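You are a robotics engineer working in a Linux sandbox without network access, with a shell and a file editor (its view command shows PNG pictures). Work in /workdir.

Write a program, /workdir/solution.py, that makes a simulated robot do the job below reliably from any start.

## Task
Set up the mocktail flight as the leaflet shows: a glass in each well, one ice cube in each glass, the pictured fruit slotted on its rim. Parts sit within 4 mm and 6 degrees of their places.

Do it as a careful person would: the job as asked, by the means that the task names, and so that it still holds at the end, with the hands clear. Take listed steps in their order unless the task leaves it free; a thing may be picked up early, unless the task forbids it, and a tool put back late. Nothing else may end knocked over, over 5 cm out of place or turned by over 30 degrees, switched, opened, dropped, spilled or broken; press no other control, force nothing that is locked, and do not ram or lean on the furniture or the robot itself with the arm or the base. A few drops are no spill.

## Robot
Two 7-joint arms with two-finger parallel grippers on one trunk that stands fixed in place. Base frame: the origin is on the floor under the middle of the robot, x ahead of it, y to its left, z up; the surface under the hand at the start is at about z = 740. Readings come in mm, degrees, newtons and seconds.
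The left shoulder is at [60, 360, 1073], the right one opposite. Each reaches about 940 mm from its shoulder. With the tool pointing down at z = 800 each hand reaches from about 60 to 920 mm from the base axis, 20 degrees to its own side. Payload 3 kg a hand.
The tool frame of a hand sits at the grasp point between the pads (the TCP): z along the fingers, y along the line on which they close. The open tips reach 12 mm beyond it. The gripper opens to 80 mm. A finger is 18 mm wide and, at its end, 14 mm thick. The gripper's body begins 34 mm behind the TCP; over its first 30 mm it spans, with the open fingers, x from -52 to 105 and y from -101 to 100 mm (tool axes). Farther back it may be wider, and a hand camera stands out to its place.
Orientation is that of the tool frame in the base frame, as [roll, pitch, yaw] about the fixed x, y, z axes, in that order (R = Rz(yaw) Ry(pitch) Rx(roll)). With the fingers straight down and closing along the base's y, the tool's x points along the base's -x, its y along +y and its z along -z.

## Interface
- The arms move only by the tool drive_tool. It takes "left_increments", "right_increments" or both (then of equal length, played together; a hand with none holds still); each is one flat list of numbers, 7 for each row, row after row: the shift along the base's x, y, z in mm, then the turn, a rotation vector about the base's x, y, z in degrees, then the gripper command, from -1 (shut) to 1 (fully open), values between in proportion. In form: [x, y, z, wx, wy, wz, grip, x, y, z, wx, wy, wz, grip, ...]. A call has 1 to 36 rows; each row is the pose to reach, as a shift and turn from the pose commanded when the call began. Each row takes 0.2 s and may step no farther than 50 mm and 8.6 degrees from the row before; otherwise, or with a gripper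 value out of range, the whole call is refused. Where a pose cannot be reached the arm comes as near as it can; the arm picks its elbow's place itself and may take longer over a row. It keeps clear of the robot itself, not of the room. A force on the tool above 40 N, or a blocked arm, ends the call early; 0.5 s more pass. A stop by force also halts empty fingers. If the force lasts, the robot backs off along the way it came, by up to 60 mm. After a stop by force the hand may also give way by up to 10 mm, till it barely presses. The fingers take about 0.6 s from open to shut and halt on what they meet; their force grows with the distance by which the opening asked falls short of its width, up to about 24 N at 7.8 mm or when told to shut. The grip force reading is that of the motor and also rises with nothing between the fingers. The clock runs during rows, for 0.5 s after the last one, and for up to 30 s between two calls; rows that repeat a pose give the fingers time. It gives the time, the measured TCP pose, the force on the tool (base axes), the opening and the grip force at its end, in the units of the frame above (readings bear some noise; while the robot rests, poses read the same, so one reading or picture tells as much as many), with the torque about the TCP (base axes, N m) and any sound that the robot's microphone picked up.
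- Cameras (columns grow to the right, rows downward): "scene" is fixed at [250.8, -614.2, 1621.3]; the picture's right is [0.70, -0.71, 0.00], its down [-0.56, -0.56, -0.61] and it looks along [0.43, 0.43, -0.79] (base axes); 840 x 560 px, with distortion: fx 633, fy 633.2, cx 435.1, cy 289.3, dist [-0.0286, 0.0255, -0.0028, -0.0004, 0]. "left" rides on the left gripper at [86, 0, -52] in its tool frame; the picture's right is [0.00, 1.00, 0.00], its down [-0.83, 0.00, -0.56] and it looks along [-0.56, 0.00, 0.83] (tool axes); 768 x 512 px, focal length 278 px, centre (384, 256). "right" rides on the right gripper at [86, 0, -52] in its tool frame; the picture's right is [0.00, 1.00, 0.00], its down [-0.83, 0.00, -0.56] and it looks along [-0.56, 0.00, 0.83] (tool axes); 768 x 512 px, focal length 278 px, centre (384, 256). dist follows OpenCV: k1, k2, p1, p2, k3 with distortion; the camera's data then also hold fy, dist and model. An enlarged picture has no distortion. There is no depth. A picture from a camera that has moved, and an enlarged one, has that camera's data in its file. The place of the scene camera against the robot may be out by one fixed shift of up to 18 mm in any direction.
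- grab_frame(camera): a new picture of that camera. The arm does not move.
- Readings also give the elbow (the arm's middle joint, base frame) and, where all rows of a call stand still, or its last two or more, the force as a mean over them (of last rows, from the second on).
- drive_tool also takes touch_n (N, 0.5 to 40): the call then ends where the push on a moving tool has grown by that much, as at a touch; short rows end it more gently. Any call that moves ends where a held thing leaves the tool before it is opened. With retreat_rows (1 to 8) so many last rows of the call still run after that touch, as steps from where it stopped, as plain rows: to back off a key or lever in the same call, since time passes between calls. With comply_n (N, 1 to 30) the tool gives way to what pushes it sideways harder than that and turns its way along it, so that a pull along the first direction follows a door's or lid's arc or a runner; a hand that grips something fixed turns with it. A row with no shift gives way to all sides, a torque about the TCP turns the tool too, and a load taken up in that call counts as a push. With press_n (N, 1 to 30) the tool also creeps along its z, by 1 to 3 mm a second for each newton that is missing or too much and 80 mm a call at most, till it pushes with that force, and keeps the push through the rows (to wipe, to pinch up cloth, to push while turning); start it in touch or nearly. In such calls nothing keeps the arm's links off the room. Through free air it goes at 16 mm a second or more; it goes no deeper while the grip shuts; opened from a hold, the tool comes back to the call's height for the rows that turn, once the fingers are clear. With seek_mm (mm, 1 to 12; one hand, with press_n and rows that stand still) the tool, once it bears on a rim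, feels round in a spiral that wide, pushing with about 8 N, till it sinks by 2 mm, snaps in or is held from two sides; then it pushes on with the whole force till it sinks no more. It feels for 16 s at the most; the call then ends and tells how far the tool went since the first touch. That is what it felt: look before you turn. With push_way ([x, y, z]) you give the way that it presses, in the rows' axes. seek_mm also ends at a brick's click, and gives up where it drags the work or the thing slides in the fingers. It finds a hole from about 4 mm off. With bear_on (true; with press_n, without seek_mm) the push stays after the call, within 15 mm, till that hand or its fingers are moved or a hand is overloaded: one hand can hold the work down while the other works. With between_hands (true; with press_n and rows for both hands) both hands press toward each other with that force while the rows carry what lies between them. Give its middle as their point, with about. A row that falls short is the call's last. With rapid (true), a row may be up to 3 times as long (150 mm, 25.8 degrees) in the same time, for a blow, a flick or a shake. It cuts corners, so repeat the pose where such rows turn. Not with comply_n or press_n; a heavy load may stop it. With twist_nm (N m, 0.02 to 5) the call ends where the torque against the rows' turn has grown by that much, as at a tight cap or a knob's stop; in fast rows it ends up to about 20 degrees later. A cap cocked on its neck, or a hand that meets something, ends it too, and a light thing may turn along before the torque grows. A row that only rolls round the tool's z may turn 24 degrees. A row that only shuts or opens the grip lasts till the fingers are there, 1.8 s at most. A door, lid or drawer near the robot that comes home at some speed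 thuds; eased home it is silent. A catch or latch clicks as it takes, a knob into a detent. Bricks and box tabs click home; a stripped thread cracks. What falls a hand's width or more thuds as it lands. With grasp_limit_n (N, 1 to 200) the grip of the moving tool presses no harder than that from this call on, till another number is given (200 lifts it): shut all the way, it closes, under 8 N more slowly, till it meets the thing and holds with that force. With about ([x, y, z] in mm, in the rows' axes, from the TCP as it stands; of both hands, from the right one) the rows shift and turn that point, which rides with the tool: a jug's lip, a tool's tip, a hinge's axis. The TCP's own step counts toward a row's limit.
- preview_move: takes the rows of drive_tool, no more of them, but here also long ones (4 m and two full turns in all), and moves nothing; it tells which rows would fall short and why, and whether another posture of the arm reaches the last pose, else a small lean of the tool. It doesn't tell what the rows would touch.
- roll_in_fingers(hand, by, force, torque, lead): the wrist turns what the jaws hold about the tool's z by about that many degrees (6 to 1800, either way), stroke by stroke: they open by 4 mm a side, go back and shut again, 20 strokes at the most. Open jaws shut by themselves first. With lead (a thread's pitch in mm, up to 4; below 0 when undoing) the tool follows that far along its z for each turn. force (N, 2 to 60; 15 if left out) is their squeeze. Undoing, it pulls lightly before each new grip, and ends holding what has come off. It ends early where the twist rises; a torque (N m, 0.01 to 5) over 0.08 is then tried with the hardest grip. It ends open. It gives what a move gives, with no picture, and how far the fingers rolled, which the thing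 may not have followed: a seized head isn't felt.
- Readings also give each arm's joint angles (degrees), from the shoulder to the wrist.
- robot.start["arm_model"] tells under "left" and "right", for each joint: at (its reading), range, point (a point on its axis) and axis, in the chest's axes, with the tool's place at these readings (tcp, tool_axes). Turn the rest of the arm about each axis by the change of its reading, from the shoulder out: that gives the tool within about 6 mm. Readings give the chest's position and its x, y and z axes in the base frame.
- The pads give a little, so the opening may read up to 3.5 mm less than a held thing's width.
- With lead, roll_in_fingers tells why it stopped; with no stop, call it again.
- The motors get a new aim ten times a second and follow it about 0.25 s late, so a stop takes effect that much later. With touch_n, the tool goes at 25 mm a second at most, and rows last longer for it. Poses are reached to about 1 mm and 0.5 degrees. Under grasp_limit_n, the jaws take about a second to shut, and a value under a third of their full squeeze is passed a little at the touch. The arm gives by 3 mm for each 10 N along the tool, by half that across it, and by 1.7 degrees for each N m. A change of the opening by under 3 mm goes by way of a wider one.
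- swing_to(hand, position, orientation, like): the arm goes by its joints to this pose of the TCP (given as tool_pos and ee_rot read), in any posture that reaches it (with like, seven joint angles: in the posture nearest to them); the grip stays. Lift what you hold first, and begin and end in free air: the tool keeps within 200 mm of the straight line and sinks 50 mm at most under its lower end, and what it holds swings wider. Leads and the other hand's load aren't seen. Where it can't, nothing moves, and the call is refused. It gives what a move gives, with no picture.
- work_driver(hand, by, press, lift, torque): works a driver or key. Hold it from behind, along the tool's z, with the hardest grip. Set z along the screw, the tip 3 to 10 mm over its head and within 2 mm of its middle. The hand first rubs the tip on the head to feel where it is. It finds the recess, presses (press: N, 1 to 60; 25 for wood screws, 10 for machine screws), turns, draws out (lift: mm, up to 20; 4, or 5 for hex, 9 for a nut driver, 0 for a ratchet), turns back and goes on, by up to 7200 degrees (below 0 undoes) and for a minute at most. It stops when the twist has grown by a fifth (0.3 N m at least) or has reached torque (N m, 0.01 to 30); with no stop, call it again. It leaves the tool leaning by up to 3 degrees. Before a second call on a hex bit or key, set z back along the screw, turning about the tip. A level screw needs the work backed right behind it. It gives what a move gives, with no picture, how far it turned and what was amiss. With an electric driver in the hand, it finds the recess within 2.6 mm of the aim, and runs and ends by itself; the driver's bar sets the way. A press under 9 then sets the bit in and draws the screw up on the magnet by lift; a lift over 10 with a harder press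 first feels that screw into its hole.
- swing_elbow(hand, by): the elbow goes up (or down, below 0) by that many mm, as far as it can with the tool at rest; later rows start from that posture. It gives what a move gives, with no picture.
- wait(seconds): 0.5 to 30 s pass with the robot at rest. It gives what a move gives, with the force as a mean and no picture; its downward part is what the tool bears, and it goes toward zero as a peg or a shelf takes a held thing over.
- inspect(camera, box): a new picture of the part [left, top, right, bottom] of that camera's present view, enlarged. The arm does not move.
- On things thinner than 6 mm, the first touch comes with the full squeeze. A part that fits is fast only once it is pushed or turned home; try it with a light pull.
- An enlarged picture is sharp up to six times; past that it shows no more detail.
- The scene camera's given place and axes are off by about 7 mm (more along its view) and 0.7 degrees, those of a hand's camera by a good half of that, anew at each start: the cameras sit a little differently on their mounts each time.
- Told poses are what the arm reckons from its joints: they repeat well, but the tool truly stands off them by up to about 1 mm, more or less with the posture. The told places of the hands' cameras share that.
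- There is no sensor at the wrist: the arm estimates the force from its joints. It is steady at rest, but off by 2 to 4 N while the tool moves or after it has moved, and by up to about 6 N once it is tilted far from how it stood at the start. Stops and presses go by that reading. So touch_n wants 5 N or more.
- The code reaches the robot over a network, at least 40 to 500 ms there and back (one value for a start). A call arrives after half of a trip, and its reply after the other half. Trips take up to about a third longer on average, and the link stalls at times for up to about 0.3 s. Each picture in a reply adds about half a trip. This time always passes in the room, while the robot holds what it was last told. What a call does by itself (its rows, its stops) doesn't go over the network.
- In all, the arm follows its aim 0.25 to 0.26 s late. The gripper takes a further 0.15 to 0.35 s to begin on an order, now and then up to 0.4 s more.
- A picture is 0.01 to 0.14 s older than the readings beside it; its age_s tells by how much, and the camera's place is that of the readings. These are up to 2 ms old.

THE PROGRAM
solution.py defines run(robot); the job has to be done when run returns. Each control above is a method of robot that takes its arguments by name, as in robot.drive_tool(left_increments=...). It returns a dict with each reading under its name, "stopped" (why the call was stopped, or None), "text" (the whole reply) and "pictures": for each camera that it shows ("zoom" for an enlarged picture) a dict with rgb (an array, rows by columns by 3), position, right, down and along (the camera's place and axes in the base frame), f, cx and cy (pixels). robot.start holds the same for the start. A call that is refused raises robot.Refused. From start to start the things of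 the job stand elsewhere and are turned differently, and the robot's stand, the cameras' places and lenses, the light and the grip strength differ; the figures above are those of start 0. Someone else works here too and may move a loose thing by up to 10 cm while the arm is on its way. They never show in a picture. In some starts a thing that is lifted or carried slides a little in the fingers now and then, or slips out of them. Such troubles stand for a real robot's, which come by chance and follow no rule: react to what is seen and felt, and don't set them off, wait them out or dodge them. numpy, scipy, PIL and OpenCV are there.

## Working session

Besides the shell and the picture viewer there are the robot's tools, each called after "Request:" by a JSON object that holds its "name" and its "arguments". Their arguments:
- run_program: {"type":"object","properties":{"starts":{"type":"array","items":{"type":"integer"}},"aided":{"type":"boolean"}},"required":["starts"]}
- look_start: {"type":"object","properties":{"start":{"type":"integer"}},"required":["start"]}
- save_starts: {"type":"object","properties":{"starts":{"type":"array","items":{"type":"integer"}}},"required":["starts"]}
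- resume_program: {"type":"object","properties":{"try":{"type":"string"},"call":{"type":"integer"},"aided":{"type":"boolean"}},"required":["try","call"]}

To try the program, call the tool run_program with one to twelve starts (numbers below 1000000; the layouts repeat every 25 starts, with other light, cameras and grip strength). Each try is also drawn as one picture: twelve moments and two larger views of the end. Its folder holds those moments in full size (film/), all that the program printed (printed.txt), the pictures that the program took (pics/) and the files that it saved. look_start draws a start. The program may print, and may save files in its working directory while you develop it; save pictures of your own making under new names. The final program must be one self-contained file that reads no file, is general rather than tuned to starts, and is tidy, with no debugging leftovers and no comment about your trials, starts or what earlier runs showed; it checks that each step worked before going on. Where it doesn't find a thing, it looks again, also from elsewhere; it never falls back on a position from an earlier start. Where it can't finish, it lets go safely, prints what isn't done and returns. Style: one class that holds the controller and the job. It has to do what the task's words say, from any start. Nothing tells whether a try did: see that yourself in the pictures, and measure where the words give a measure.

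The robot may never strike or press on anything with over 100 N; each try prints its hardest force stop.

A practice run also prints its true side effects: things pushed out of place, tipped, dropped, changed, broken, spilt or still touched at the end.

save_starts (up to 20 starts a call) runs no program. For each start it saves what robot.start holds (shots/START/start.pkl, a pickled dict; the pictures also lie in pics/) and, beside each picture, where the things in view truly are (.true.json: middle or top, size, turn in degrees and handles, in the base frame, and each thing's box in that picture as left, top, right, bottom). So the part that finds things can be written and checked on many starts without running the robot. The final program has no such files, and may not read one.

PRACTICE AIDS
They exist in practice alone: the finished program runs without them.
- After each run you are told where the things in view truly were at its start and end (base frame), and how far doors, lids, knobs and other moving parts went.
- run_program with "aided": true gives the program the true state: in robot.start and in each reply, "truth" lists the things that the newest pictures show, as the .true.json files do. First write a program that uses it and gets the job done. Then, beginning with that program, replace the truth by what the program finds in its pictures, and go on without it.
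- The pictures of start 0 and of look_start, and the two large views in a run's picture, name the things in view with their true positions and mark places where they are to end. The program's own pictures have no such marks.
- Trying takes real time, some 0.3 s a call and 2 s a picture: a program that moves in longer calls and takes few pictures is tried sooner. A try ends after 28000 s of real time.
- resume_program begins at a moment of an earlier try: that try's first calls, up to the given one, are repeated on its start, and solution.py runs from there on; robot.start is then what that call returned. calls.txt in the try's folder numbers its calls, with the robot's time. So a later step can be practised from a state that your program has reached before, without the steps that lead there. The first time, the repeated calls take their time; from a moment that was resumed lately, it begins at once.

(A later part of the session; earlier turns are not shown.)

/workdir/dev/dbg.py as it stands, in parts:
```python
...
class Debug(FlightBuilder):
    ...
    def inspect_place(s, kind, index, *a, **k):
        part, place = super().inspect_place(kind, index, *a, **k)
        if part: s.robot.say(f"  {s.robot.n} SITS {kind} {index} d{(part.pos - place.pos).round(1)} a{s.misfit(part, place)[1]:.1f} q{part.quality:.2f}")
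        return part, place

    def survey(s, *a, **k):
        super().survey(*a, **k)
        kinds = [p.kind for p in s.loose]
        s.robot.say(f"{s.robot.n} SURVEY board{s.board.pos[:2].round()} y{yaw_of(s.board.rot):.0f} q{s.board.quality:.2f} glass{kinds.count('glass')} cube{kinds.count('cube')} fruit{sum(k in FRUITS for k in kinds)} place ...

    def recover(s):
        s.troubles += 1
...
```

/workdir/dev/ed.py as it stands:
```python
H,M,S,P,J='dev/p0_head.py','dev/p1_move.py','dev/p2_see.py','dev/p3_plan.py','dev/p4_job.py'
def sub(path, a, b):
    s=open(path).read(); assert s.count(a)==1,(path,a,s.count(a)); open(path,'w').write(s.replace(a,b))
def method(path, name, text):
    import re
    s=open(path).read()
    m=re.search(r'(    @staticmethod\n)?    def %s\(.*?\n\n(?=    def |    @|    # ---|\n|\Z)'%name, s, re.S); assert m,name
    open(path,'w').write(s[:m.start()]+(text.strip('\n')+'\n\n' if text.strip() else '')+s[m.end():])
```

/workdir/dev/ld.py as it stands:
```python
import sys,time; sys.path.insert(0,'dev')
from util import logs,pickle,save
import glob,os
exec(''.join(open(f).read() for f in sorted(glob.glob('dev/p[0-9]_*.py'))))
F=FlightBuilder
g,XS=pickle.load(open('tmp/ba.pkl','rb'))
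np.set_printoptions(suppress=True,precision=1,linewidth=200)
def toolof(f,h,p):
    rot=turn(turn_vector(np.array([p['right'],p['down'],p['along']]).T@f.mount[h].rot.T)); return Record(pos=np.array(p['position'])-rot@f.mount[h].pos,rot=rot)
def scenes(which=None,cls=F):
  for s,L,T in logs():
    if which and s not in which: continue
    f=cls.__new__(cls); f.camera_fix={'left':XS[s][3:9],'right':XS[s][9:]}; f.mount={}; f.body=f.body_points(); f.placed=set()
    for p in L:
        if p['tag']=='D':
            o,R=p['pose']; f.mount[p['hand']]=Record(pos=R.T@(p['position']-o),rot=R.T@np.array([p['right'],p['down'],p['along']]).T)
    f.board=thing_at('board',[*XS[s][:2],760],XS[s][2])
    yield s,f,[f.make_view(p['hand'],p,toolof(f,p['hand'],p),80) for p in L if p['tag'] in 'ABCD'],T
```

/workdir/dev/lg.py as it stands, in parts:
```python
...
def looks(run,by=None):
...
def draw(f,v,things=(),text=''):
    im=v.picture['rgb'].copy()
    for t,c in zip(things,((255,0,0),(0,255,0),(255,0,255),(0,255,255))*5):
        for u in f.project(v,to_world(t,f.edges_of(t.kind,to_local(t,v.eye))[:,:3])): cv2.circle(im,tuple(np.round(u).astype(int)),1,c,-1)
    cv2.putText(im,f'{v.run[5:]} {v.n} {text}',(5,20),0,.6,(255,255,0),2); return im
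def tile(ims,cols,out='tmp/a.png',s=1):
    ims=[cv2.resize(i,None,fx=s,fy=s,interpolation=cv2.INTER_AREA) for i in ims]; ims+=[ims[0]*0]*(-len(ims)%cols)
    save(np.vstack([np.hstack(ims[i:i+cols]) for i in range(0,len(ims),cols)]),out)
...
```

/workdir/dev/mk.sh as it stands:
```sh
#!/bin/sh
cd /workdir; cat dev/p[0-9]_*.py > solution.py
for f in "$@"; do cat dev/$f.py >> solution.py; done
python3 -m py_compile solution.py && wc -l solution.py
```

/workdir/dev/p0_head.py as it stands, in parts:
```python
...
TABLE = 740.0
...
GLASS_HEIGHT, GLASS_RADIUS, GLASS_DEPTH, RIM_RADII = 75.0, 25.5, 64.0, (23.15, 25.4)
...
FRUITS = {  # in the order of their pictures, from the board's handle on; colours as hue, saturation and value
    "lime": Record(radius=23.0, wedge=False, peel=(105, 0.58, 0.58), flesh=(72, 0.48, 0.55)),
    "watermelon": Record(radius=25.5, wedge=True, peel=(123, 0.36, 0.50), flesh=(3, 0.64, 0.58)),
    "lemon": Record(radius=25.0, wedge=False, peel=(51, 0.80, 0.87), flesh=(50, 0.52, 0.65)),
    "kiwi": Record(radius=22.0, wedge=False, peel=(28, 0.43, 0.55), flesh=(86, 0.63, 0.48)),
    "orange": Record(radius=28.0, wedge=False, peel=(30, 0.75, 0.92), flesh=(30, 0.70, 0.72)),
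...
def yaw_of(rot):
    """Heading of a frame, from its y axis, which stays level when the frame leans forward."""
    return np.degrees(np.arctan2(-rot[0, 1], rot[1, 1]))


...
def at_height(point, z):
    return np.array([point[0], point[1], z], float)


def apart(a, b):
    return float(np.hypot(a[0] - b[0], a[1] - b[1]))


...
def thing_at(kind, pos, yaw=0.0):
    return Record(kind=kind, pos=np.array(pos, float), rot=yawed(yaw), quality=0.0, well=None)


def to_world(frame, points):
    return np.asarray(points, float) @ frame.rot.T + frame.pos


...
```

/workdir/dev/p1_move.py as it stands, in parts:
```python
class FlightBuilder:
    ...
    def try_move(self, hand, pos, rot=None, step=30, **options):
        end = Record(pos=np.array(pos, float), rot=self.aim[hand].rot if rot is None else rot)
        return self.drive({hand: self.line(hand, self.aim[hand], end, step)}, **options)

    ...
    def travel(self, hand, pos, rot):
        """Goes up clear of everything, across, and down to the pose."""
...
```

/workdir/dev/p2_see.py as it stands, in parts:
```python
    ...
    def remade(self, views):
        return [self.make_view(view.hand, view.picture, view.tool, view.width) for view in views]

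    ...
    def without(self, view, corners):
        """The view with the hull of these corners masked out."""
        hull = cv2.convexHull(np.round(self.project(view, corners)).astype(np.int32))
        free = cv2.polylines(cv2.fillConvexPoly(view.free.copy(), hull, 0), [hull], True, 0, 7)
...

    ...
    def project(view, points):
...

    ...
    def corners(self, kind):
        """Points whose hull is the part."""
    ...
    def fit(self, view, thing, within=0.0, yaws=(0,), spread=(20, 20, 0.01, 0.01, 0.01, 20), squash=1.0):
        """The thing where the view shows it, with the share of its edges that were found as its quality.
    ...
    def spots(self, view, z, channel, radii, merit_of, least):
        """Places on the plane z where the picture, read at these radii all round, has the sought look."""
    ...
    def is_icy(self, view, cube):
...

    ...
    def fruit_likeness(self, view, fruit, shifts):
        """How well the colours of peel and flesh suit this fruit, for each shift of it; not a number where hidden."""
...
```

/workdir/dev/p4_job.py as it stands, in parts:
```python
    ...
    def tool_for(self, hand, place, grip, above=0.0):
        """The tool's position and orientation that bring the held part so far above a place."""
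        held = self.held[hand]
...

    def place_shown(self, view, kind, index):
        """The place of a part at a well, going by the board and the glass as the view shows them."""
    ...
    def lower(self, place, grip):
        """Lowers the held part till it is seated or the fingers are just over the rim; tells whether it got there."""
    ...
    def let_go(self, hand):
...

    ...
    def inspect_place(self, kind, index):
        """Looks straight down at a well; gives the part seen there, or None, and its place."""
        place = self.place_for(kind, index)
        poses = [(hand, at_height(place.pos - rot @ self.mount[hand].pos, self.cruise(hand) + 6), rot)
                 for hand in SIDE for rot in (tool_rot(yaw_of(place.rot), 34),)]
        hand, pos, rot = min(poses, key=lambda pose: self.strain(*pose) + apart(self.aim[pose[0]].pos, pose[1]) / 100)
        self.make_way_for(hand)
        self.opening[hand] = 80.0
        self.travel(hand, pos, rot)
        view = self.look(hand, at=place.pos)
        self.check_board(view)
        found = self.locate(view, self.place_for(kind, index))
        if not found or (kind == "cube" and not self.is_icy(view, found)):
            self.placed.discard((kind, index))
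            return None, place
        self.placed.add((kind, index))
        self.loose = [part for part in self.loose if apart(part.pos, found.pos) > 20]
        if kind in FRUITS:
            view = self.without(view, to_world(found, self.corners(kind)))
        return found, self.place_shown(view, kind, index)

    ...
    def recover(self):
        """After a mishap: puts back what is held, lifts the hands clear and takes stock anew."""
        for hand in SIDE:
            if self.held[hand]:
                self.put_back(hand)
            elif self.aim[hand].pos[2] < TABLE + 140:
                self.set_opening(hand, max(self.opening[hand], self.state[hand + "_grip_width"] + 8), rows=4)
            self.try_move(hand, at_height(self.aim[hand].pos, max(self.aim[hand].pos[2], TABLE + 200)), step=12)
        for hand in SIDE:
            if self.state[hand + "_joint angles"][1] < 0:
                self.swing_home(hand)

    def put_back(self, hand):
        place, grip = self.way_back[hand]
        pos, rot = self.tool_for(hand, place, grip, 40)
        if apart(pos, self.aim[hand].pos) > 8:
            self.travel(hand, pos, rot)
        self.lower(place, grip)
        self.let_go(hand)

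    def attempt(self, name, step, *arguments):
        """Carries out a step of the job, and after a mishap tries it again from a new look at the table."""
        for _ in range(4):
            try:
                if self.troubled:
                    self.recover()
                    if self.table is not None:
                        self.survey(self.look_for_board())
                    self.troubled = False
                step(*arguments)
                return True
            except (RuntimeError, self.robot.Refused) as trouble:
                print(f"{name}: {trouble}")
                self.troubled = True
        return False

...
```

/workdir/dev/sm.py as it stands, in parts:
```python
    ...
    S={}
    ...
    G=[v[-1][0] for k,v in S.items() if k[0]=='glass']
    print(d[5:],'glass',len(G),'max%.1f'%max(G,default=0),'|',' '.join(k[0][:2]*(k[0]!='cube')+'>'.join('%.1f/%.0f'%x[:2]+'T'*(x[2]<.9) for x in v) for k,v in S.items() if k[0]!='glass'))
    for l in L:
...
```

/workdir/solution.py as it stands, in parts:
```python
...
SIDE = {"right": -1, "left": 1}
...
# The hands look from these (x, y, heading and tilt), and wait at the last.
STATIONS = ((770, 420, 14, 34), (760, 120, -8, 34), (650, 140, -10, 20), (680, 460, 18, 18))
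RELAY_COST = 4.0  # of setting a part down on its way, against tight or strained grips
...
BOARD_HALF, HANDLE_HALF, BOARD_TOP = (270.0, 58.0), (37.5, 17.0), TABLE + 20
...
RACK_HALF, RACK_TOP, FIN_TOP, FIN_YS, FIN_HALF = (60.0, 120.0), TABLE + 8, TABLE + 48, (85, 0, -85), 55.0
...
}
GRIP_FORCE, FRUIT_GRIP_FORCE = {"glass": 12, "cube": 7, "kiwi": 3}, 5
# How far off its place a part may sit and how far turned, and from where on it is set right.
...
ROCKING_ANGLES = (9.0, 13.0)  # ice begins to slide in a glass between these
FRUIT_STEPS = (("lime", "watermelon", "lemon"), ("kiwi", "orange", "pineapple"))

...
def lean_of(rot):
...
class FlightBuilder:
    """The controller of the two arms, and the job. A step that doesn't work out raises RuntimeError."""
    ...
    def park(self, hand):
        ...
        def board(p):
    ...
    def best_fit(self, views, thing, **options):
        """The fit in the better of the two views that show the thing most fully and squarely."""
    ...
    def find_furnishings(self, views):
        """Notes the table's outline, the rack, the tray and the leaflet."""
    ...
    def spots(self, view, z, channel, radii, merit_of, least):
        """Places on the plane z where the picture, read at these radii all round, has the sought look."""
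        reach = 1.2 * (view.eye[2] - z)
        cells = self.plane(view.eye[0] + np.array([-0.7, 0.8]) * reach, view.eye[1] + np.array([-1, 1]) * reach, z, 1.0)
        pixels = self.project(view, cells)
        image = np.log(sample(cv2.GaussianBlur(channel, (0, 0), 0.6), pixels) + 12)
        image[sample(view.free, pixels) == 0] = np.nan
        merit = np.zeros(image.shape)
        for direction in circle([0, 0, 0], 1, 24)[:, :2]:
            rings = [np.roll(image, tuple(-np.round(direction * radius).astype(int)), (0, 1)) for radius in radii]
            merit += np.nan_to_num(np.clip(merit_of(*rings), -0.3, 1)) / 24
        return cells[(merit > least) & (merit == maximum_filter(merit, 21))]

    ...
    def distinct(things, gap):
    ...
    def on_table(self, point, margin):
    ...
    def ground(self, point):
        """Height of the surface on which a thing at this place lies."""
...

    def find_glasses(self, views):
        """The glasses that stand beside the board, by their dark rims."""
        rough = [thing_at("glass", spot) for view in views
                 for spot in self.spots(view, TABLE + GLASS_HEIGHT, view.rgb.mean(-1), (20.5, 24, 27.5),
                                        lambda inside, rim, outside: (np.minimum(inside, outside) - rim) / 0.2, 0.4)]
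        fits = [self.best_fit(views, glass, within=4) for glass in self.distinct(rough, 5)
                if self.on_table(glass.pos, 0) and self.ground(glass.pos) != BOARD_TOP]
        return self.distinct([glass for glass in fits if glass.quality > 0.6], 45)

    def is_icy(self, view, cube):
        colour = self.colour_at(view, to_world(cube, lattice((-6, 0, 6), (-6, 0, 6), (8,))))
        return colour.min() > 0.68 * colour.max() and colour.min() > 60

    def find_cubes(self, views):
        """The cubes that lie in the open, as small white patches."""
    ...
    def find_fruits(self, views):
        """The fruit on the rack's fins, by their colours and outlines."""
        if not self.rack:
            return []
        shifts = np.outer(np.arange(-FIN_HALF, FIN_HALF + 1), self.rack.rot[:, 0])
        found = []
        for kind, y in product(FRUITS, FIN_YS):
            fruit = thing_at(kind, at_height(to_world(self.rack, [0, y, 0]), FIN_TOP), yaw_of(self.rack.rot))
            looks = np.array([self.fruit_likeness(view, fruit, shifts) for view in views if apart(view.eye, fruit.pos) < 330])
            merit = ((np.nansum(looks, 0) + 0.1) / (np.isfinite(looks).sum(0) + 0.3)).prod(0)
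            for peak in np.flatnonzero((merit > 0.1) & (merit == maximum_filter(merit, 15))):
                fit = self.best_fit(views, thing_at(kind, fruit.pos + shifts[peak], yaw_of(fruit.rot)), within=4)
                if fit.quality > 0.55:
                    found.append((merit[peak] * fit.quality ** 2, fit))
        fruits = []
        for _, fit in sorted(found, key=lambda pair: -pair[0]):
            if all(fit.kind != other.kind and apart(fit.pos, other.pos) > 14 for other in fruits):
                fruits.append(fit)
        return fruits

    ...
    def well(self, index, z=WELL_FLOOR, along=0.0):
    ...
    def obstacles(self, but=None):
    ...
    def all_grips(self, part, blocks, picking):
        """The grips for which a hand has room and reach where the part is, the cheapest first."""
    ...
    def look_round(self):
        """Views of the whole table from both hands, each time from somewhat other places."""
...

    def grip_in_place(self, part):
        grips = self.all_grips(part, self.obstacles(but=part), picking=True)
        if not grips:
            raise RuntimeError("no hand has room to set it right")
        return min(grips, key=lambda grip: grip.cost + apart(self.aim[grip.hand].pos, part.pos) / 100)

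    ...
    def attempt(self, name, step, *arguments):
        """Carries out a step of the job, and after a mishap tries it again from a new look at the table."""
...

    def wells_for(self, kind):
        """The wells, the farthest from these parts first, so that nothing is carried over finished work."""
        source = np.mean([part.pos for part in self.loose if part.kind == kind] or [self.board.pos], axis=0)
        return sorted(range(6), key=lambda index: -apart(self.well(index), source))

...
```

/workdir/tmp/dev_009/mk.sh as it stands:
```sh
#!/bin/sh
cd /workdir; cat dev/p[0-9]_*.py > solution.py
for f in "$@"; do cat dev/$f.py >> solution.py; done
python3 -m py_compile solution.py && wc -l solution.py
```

```bash
cd /workdir; D=$(ls -d runs/*_start37 | tail -1); cat $D/printed.txt; grep -v check_board $D/dbg.txt | cut -c1-140
```

```text
  252 inspect_place cube q1.00 s1.00 [864.5  30.6 773.6] y3.7 l0.0 moved[0.1 5.2 0.8] ERR[-0.5  0.6  0.6] y-0 tilt0
  252 inspect_place cube q0.75 s1.00 [864.6  30.5 776.9] y3.3 l90.0 moved[0.2 5.1 4. ] ERR[-0.4  0.5  3.9] y-1 tilt0
  252 place_shown glass q0.95 s1.00 [864.7  26.1 827.4] y3.9 l0.0 moved[0.3 0.7 0.6] ERR[-0.3  0.1  0.9] y0 tilt0
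  252 SITS cube 2 d[-0.2  4.5  0.2] a0.2 q1.00
252 t507 PICK_UP glass [864.  25. 827.] left h-30 t38 rise-4 c0.3
  254 spot glass q1.00 s1.00 [865.3  25.2 827.6] y3.9 l0.0 moved[ 0.8 -0.2  0.8] ERR[ 0.3 -0.8  1.1] y0 tilt0
  w51.5 q[  11.   71.   17.   59.  -20.   15. -181.]
  260 look_at_load glass q1.00 s0.75 [839.9  25.7 872.8] y-30.0 l0.6 moved[-0.1  0.1 -0.5] ERR[-0.  -0.7  0.3] y0 tilt0
  260 look_at_load glass q1.00 s0.75 [839.9  25.6 872.7] y-30.0 l0.1 moved[-0.1 -0.  -0.6] ERR[-0.1 -0.3  0.2] y0 tilt0
  261 spot cube q0.86 s1.00 [838.9  29.8 818.5] y3.0 l0.0 moved[-1.   4.1 -0.2] ERR[-0.1 -0.2 -0.5] y-1 tilt0
  261 spot cube q0.83 s1.00 [839.5  29.6 822. ] y-85.2 l90.0 moved[-0.4  3.9  3.3] ERR[ 0.5 -0.4  3. ] y1 tilt0
  263 spot cube q0.90 s1.00 [839.   28.3 817.7] y2.2 l0.0 moved[-1.   3.2 -1.2] ERR[-1.   0.3 -1.3] y-2 tilt0
  263 spot cube q0.86 s1.00 [839.9  27.9 822.1] y-85.8 l90.0 moved[-0.2  2.8  3.3] ERR[-0.1 -0.1  3.1] y0 tilt0
  265 spot cube q0.97 s1.00 [839.3  26.5 817.1] y-87.7 l0.0 moved[-0.8  1.5 -1.8] ERR[-0.7 -0.5 -1.9] y-2 tilt0
  265 spot cube q0.96 s1.00 [840.7  25.9 822.1] y-84.6 l90.0 moved[0.6 1.  3.2] ERR[ 0.7 -1.1  3.1] y1 tilt0
  267 spot cube q0.95 s1.00 [840.9  23.8 817.1] y-87.5 l0.0 moved[ 0.2 -0.9 -1.8] ERR[-1.1 -0.2 -1.9] y-2 tilt0
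  267 spot cube q0.85 s1.00 [842.5  22.9 824.4] y-85.5 l90.0 moved[ 1.7 -1.8  5.5] ERR[ 0.5 -1.1  5.4] y0 tilt0
  269 look_at_load glass q1.00 s0.76 [864.3  25.7 849.2] y-30.2 l0.3 moved[0.1 0.1 0.1] ERR[ 0.5 -0.5 -0.3] y0 tilt0
  269 look_at_load glass q0.98 s0.76 [864.3  25.7 849. ] y-30.2 l0.1 moved[ 0.   0.1 -0.1] ERR[ 0.3 -0.3 -0.5] y0 tilt0
  274 let go at [864.6  25.6 823.4] F[2.0, 1.9, 4.8] stop False w51.5 q[  12.   70.   16.   60.  -17.   14. -182.]
  278 inspect_place cube q1.00 s1.00 [865.2  24.  773.5] y-85.7 l0.0 moved[ 0.6 -1.2  0.4] ERR[-0.8  0.   0.5] y0 tilt0
  278 inspect_place cube q0.86 s1.00 [865.2  24.2 777.2] y-86.0 l90.0 moved[ 0.6 -1.1  4.1] ERR[-0.8  0.2  4.2] y-0 tilt0
  278 place_shown glass q0.93 s1.00 [864.2  25.8 827.7] y4.0 l0.0 moved[-0.3  0.6  0.7] ERR[-0.8 -0.2  1.2] y0 tilt0
  278 SITS cube 2 d[ 1.  -1.8 -0.2] a-0.3 q1.00
278 t543 TURN_GLASS glass [865.  25. 827.] left h-36 t38 rise-4 c0.4
  280 spot glass q1.00 s1.00 [864.5  24.8 828. ] y4.0 l0.0 moved[-0.  -0.4  0.9] ERR[-0.5 -1.2  1.5] y0 tilt0
  w50.9 q[   8.   72.   23.   59.  -18.   16. -192.]
  286 let go at [864.8  25.  823.7] F[0.6, 2.9, 2.3] stop False w50.9 q[  33.   71.  -18.   55.  -12.   23. -134.]
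  290 inspect_place cube q1.00 s1.00 [865.8  23.8 773.6] y-46.1 l0.0 moved[ 1.3 -1.4  0.6] ERR[-0.2 -0.2  0.6] y-0 tilt0
  290 inspect_place cube q0.89 s1.00 [865.8  23.9 777.4] y44.0 l90.0 moved[ 1.3 -1.3  4.4] ERR[-0.2 -0.1  4.4] y0 tilt0
  290 place_shown glass q0.96 s1.00 [863.8  25.2 827.4] y4.0 l0.0 moved[-0.7  0.   0.4] ERR[-1.2  0.2  0.9] y-0 tilt0
  290 SITS cube 2 d[ 2.  -1.4  0.3] a-39.9 q1.00
290 t563 TURN_GLASS glass [865.  25. 827.] left h6 t38 rise-4 c0.8
  292 spot glass q0.97 s1.00 [864.8  25.5 827.8] y4.0 l0.0 moved[0.3 0.3 0.8] ERR[-0.2  0.5  1.3] y-0 tilt0
  w50.9 q[  33.   72.  -18.   54.  -14.   25. -130.]
  298 let go at [865.   25.3 824.2] F[1.8, 3.1, 1.2] stop False w50.9 q[  10.   71.   19.   59.  -16.   16. -189.]
  302 inspect_place cube q1.00 s1.00 [864.9  24.3 773.9] y-86.0 l0.0 moved[ 0.5 -1.   0.9] ERR[-0.1  0.3  0.9] y-0 tilt0
  302 inspect_place cube q0.77 s1.00 [865.   24.4 777.2] y-85.8 l90.0 moved[ 0.5 -1.   4.2] ERR[-0.   0.4  4.2] y0 tilt0
  302 place_shown glass q0.93 s1.00 [864.3  26.2 827.8] y3.9 l0.0 moved[-0.2  0.9  0.8] ERR[-0.7  0.2  1.3] y0 tilt0
  302 SITS cube 2 d[ 0.7 -1.9  0.1] a-0.0 q1.00
  304 inspect_place cube q0.58 s1.00 [871.1 -63.2 774.2] y35.2 l0.0 moved[ 0.7 -0.4  1.2]
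  304 inspect_place cube q0.68 s1.00 [872.7 -61.9 775.8] y18.9 l90.0 moved[2.2 1.  2.8]
  307 inspect_place kiwi q0.58 s1.00 [867.3 -91.1 825.5] y11.7 l0.0 moved[-5.2 -5.4 -2.3] ERR[251.3 185.9  37.5] y9 tilt0
307 t594 PICK_UP glass [865.  25. 827.] right h6 t42 rise-4 c2.0
  309 spot glass q0.96 s1.00 [865.2  26.7 828.5] y4.0 l0.0 moved[0.6 1.5 1.4] ERR[0.2 0.7 2. ] y0 tilt0
  w51.2 q[  41.   81.  -32.   45.   17.   21. -154.]
  315 spot cube q1.00 s1.00 [865.7  28.8 811.6] y-85.4 l0.0 moved[ 0.3 -2.3 -0. ] ERR[-0.3 -0.2  1.6] y1 tilt5
  315 spot cube q0.87 s1.00 [867.1  29.1 818.1] y3.6 l90.0 moved[ 1.8 -2.   6.5] ERR[1.1 0.1 8.1] y-0 tilt5
  317 spot cube q0.99 s1.00 [865.7  28.8 811.5] y4.6 l0.0 moved[ 0.3 -2.3 -0. ] ERR[-0.3 -0.2  1.5] y1 tilt5
  317 spot cube q0.84 s1.00 [867.1  29.1 818. ] y3.6 l90.0 moved[ 1.8 -2.   6.4] ERR[1.1 0.1 8. ] y-0 tilt5
  319 spot cube q0.99 s1.00 [865.7  28.8 811.5] y-85.4 l0.0 moved[ 0.4 -2.3 -0. ] ERR[-0.3 -0.2  1.5] y1 tilt5
  319 spot cube q0.86 s1.00 [867.1  29.1 818. ] y3.6 l90.0 moved[ 1.8 -2.   6.5] ERR[1.1 0.1 8. ] y-0 tilt5
```

```bash
cd /workdir; grep -h SURVEY runs/012_start33/dbg.txt runs/012_start34/dbg.txt; echo; grep -h SURVEY runs/012_*/dbg.txt | awk '{g=0;c=0;f=0;p=0; for(i=1;i<=NF;i++){if($i~/^glass/)g=substr($i,6); if($i~/^cube/)c=substr($i,5); if($i~/^fruit/)f=substr($i,6); if($i~/^placed/)p=substr($i,7)}; print g+c+f+p, $(NF-2),$(NF-1),$NF}' | sort | uniq -c
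cat > tmp/q.py <<'E'
exec(open('dev/lg.py').read())
L=list(looks('012_start33'))
f=[f for f,v in L if v.by!='look_round' and v.n>20][0]
V=f.remade([v for _,v in L if v.by=='look_round'][:8])
print([ (p.pos.round(),round(p.quality,2)) for p in f.loose if p.kind=='glass'])
T={tuple(t['centre']) for _,v in L[:10] for t in v.truth or [] if 'glass' in t['name']}
for c in T:
    if min(apart(c,p.pos) for p in f.loose if p.kind=='glass')>10:
        print('missed',c); ims=[]
        for v in V:
            v.run='';v.n=0
            sp=f.spots(v,TABLE+GLASS_HEIGHT,v.rgb.mean(-1),(20.5,24,27.5),lambda i,r,o:(np.minimum(i,o)-r)/.2,.2)
            r=f.fit(v,thing_at('glass',at_height(c,815)),within=4)
            print(v.eye.round(),[s for s in sp if apart(s,c)<10],r.pos,round(r.quality,2),r.seen)
            if r.seen>.2: ims.append(draw(f,v,[r]))
        tile(ims[:4],2,s=.8)
E
OMP_NUM_THREADS=1 python3 tmp/q.py
```

```text
23 SURVEY board[833.  14.] y101 q0.00 glass5 cube6 fruit6 placed0 rack1 tray1 leaf1
131 SURVEY board[833.  14.] y101 q0.88 glass1 cube6 fruit6 placed5 rack1 tray1 leaf1
193 SURVEY board[834.  13.] y101 q0.87 glass0 cube5 fruit6 placed7 rack1 tray1 leaf1
23 SURVEY board[852.  59.] y-81 q0.00 glass6 cube6 fruit6 placed0 rack1 tray1 leaf1
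48 SURVEY board[839.  60.] y-80 q0.99 glass6 cube6 fruit5 placed0 rack1 tray1 leaf1
425 SURVEY board[839.  60.] y-80 q0.77 glass0 cube0 fruit3 placed15 rack1 tray1 leaf1

      7 17 rack1 tray1 leaf1
     21 18 rack1 tray1 leaf1
[(array([663., 136., 815.]), np.float64(1.0)), (array([663.,  32., 815.]), np.float64(1.0)), (array([601., -66., 815.]), np.float64(1.0)), (array([665., 273., 815.]), np.float64(1.0)), (array([723., 400., 815.]), np.float64(1.0))]
missed (560.0, 181.0, 777.0)
[ 814. -429. 1071.] [] [556. 177. 815.] 0.0 0.0
[ 804. -112. 1071.] [] [560.1 180.8 815. ] 1.0 0.3875
[ 717. -126. 1057.] [] [560.2 180.1 815. ] 0.99 0.8375
[ 748. -481. 1055.] [] [556. 177. 815.] 0.0 0.0
[ 811.  431. 1063.] [] [556. 177. 815.] 0.0 0.0
[ 803.  115. 1063.] [] [556. 177. 815.] 0.0 0.0
[ 713.  130. 1051.] [] [560.2 180.6 815. ] 0.3 0.075
[ 744.  482. 1048.] [] [559.7 181.3 815. ] 0.99 1.0
```

```bash
cd /workdir; grep SURVEY runs/012_*/dbg.txt | awk '{g=0;c=0;f=0;p=0; for(i=1;i<=NF;i++){if($i~/^glass/)g=substr($i,6); if($i~/^cube/)c=substr($i,5); if($i~/^fruit/)f=substr($i,6); if($i~/^placed/)p=substr($i,7)}; if(g+c+f+p<18) print}'
cat > tmp/q.py <<'E'
exec(open('dev/lg.py').read())
L=list(looks('012_start34'))
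f=[f for f,v in L if v.by!='look_round' and v.n>48][0]
V=f.remade([v for _,v in L if v.by=='look_round'][8:16])
print([ (p.kind,p.pos.round(),round(p.quality,2)) for p in f.loose if p.kind in FRUITS], f.rack.pos, yaw_of(f.rack.rot), f.rack.quality)
c=[t['centre'] for _,v in L[:10] for t in v.truth or [] if 'kiwi' in t['name']][0]
print(c); ims=[]
for v in V:
    v.run='';v.n=0
    k=thing_at('kiwi',at_height(c,788),yaw_of(f.rack.rot))
    r=f.fit(v,k,within=4)
    print(v.eye.round(),round(apart(v.eye,c)),np.round(f.fruit_likeness(v,k,np.zeros((1,3))),2).ravel().tolist(),r.pos,round(r.quality,2),r.seen)
    if r.seen>.2 and apart(v.eye,c)<400:
        u=f.project(v,k.pos).astype(int); im=np.pad(v.picture['rgb'],((50,50),(50,50),(0,0)))[u[1]:u[1]+100,u[0]:u[0]+100]; ims.append(im)
tile(ims[:4],4,s=3)
E
OMP_NUM_THREADS=1 python3 tmp/q.py
```

```text
runs/012_start26/dbg.txt:23 SURVEY board[842.  50.] y-99 q0.00 glass5 cube6 fruit6 placed0 rack1 tray1 leaf1
runs/012_start26/dbg.txt:395 SURVEY board[842.  51.] y-99 q0.83 glass0 cube0 fruit5 placed12 rack1 tray1 leaf1
runs/012_start26/dbg.txt:415 SURVEY board[842.  50.] y-99 q0.82 glass0 cube0 fruit5 placed12 rack1 tray1 leaf1
runs/012_start26/dbg.txt:435 SURVEY board[842.  51.] y-99 q0.87 glass0 cube0 fruit5 placed12 rack1 tray1 leaf1
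runs/012_start29/dbg.txt:23 SURVEY board[869. -78.] y85 q0.00 glass6 cube6 fruit5 placed0 rack1 tray1 leaf1
runs/012_start33/dbg.txt:23 SURVEY board[833.  14.] y101 q0.00 glass5 cube6 fruit6 placed0 rack1 tray1 leaf1
runs/012_start34/dbg.txt:48 SURVEY board[839.  60.] y-80 q0.99 glass6 cube6 fruit5 placed0 rack1 tray1 leaf1
[('watermelon', array([ 608., -116.,  788.]), np.float64(0.94)), ('lemon', array([ 673., -289.,  788.]), np.float64(0.97)), ('pineapple', array([ 677., -204.,  788.]), np.float64(0.92)), ('lime', array([ 680., -118.,  788.]), np.float64(0.97)), ('orange', array([ 601., -285.,  788.]), np.float64(0.86))] [ 640.9 -202.3  748. ] -2.158228344844576 0.7393162393162394
[605.0, -201.0, 785.0]
[ 795. -408. 1057.] 281 [nan, nan] [ 605.3 -201.3  788. ] 0.45 0.1
[ 786.  -93. 1057.] 211 [nan, nan] [ 601. -205.  788.] 0.0 0.0
[ 696. -108. 1044.] 130 [0.4, nan] [ 604.9 -201.2  788. ] 0.89 1.0
[ 726. -457. 1043.] 283 [0.14, nan] [ 604.7 -200.9  788. ] 0.78 1.0
[ 800.  452. 1061.] 681 [nan, nan] [ 601. -205.  788.] 0.0 0.0
[ 790.  135. 1061.] 384 [nan, nan] [ 604.5 -201.6  788. ] 0.74 0.7333333333333333
[ 700.  149. 1048.] 363 [nan, nan] [ 605.  -201.4  788. ] 0.9 0.453125
[ 732.  502. 1046.] 714 [nan, nan] [ 601. -205.  788.] 0.0 0.0
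```

```bash
cd /workdir; cat > tmp/e.py <<'E'
exec(open('dev/ed.py').read())
sub(H,'(650, 140, -10, 20), (680, 460, 18, 18))','(650, 140, -10, 20), (590, 260, 0, 6), (680, 460, 18, 18))')
sub(S,'reach = 1.2 * (view.eye[2] - z)','reach = 1.3 * (view.eye[2] - z)')
sub(S,'''        for kind, y in product(FRUITS, FIN_YS):
''','''        for kind, y in product(filter(self.wanted, FRUITS), FIN_YS):
''')
sub(S,'''            looks = np.array([self.fruit_likeness(view, fruit, shifts) for view in views if apart(view.eye, fruit.pos) < 330])
''','''            looks = np.array([self.fruit_likeness(view, fruit, shifts)
                              for view in views if apart(view.eye, fruit.pos) < 380])
''')
sub(S,'(merit > 0.1) & (merit == maximum_filter(merit, 15))','(merit > 0.06) & (merit == maximum_filter(merit, 15))')
method(S,'find_glasses','''
    def find_glasses(self, views):
        """The glasses that stand on the table, or on the board beside its wells, by their dark rims."""
        def rim_merit(inside, rim, outside):
            return (np.minimum(inside, outside) - rim) / 0.2

        rough = [thing_at("glass", spot) for view in views for z in (TABLE, BOARD_TOP)[:1 + ("glass" in self.astray)]
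                 for spot in self.spots(view, z + GLASS_HEIGHT, view.rgb.mean(-1), (20.5, 24, 27.5), rim_merit, 0.4)
                 if self.on_table(spot, 0) and abs(self.ground(spot) - z) < 10]
        fits = [self.best_fit(views, glass, within=4) for glass in self.distinct(rough, 5)]
        return self.distinct([glass for glass in fits if glass.quality > 0.6], 45)
''')
method(J,'survey','''
    def wanted(self, kind):
        return (1 if kind in FRUITS else 6) - sum(other == kind for other, _ in self.placed)

    def note_parts(self, views):
        """Notes what is on the table, and tells whether all parts are accounted for."""
        self.find_furnishings(views)
        glasses = [self.well(index) for kind, index in self.placed if kind == "glass"]
        found = [part for part in self.find_glasses(views) + self.find_cubes(views) + self.find_fruits(views)
                 if all(apart(part.pos, glass) > 30 for glass in glasses)]
        self.loose = [part for kind in KINDS for part in [part for part in found if part.kind == kind][:self.wanted(kind)]]
        return len(self.loose) == sum(map(self.wanted, KINDS))

    def survey(self, views):
        if not self.note_parts(views):
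            self.note_parts(views + self.look_round())
''')
sub(H,'''GRIP_FORCE, FRUIT''','''KINDS = ("glass", "cube", *FRUITS)
GRIP_FORCE, FRUIT''')
sub(J,'''    def grip_in_place(self, part):
        grips = self.all_grips(part, self.obstacles(but=part), picking=True)
''','''    def grip_in_place(self, part):
        """The best grip on a part at its well. The farther the hand leans, the better its camera sees into the glass."""
        grips = self.all_grips(part, self.obstacles(but=part), picking=True)
''')
sub(J,'grip.cost + apart(self.aim[grip.hand].pos, part.pos) / 100)','grip.cost - grip.tilt / 8 + apart(self.aim[grip.hand].pos, part.pos) / 200)')
s=open(J).read(); i=s.index('    def wells_for(self, kind):')
s=s[:i]+'''    def order_of(self, step):
        """Kind and well of the parts of a step, in such an order that little is carried over other things."""
        if step in ("glass", "cube"):
            source = np.mean([part.pos for part in self.loose if part.kind == step] or [self.board.pos], axis=0)
            return [(step, index) for index in sorted(range(6), key=lambda index: -apart(self.well(index), source))]
        nearness = {part.kind: part.pos[0] for part in self.loose}
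        return [(kind, list(FRUITS).index(kind)) for kind in sorted(step, key=lambda kind: nearness.get(kind, 0))]

    def withdraw(self):
        self.recover()
        for hand in SIDE:
            self.park(hand)

    def build(self):
        if self.attempt("looking round", self.get_ready):
            self.attempt("board", self.bring_board_in_reach)
            for step in LEAFLET_STEPS:
                for kind, index in self.order_of(step):
                    if kind == "glass" or ("glass", index) in self.placed:
                        self.attempt(f"{kind} for well {index + 1}", self.serve, kind, index)
            for index, kind in enumerate(FRUITS):
                if (kind, index) in self.sound:
                    self.attempt(f"last look at well {index + 1}", self.serve, kind, index)
        self.troubled = False
        if not self.attempt("clearing the hands", self.withdraw):
            print("Not done: the hands are not clear.")
        undone = [f"{kind} for well {index + 1}" for index, fruit in enumerate(FRUITS)
                  for kind in ("glass", "cube", fruit) if (kind, index) not in self.sound & self.placed]
        print("Not done: " + ", ".join(undone) + "." if undone else "The flight is set up.")


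def run(robot):
    FlightBuilder(robot).build()
'''
open(J,'w').write(s)
sub(H,'FRUIT_STEPS = (("lime"','LEAFLET_STEPS = ("glass", "cube", ("lime"')
sub('dev/dbg.py','def survey(s, *a, **k):\n        super().survey(*a, **k)','def note_parts(s, *a, **k):\n        r = super().note_parts(*a, **k)')
sub('dev/dbg.py','leaf{bool(s.leaflet):d}")\n','leaf{bool(s.leaflet):d}")\n        return r\n')
sub('dev/dbg.py','q{part.quality:.2f}")\n        return part, place','q{part.quality - (lean_of(part.rot) > 45):.2f}")\n        return part, place')
sub('dev/sm.py',"'T'*(x[2]<.9)","'T'*(x[2]<=0)")
E
python3 tmp/e.py; sh dev/mk.sh dbg; python3 -m pyflakes solution.py 2>&1 | head
```

```text
1500 solution.py
python3.13: No module named pyflakes
```

```bash
cd /workdir; cat > tmp/e.py <<'E'
exec(open('dev/ed.py').read())
method(J,'put_back','''
    def put_back(self, hand):
        """Returns the held part to where it came from or, failing that, sets it down where it is."""
        place, grip = self.way_back[hand]
        pos, rot = self.tool_for(hand, place, grip, 40)
        try:
            if apart(pos, self.aim[hand].pos) > 8:
                self.travel(hand, pos, rot)
            self.lower(place, grip)
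        except RuntimeError:
            if not self.held[hand]:
                raise
            self.try_move(hand, at_height(self.aim[hand].pos, TABLE + 16), step=5, touch_n=6)
        self.let_go(hand)
''')
sub(J,'''        if not found or (kind == "cube" and not self.is_icy(view, found)):
            self.placed.discard((kind, index))
            return None, place
        self.placed.add((kind, index))
        self.loose = [part for part in self.loose if apart(part.pos, found.pos) > 20]
        if kind in FRUITS:
            view = self.without(view, to_world(found, self.corners(kind)))
''','''        if not found or (kind == "cube" and not self.is_icy(view, found)):
            self.placed.discard((kind, index))
            return None, self.place_shown(view, kind, index)
        self.placed.add((kind, index))
        self.loose = [part for part in self.loose if apart(part.pos, found.pos) > 20]
        if kind in FRUITS:
            view = self.without(view, to_world(found, self.corners(kind)))
''')
sub(J,'except (RuntimeError, self.robot.Refused)','except (RuntimeError, ValueError, self.robot.Refused)')
E
python3 tmp/e.py; sh dev/mk.sh dbg
```

```text
1506 solution.py
```

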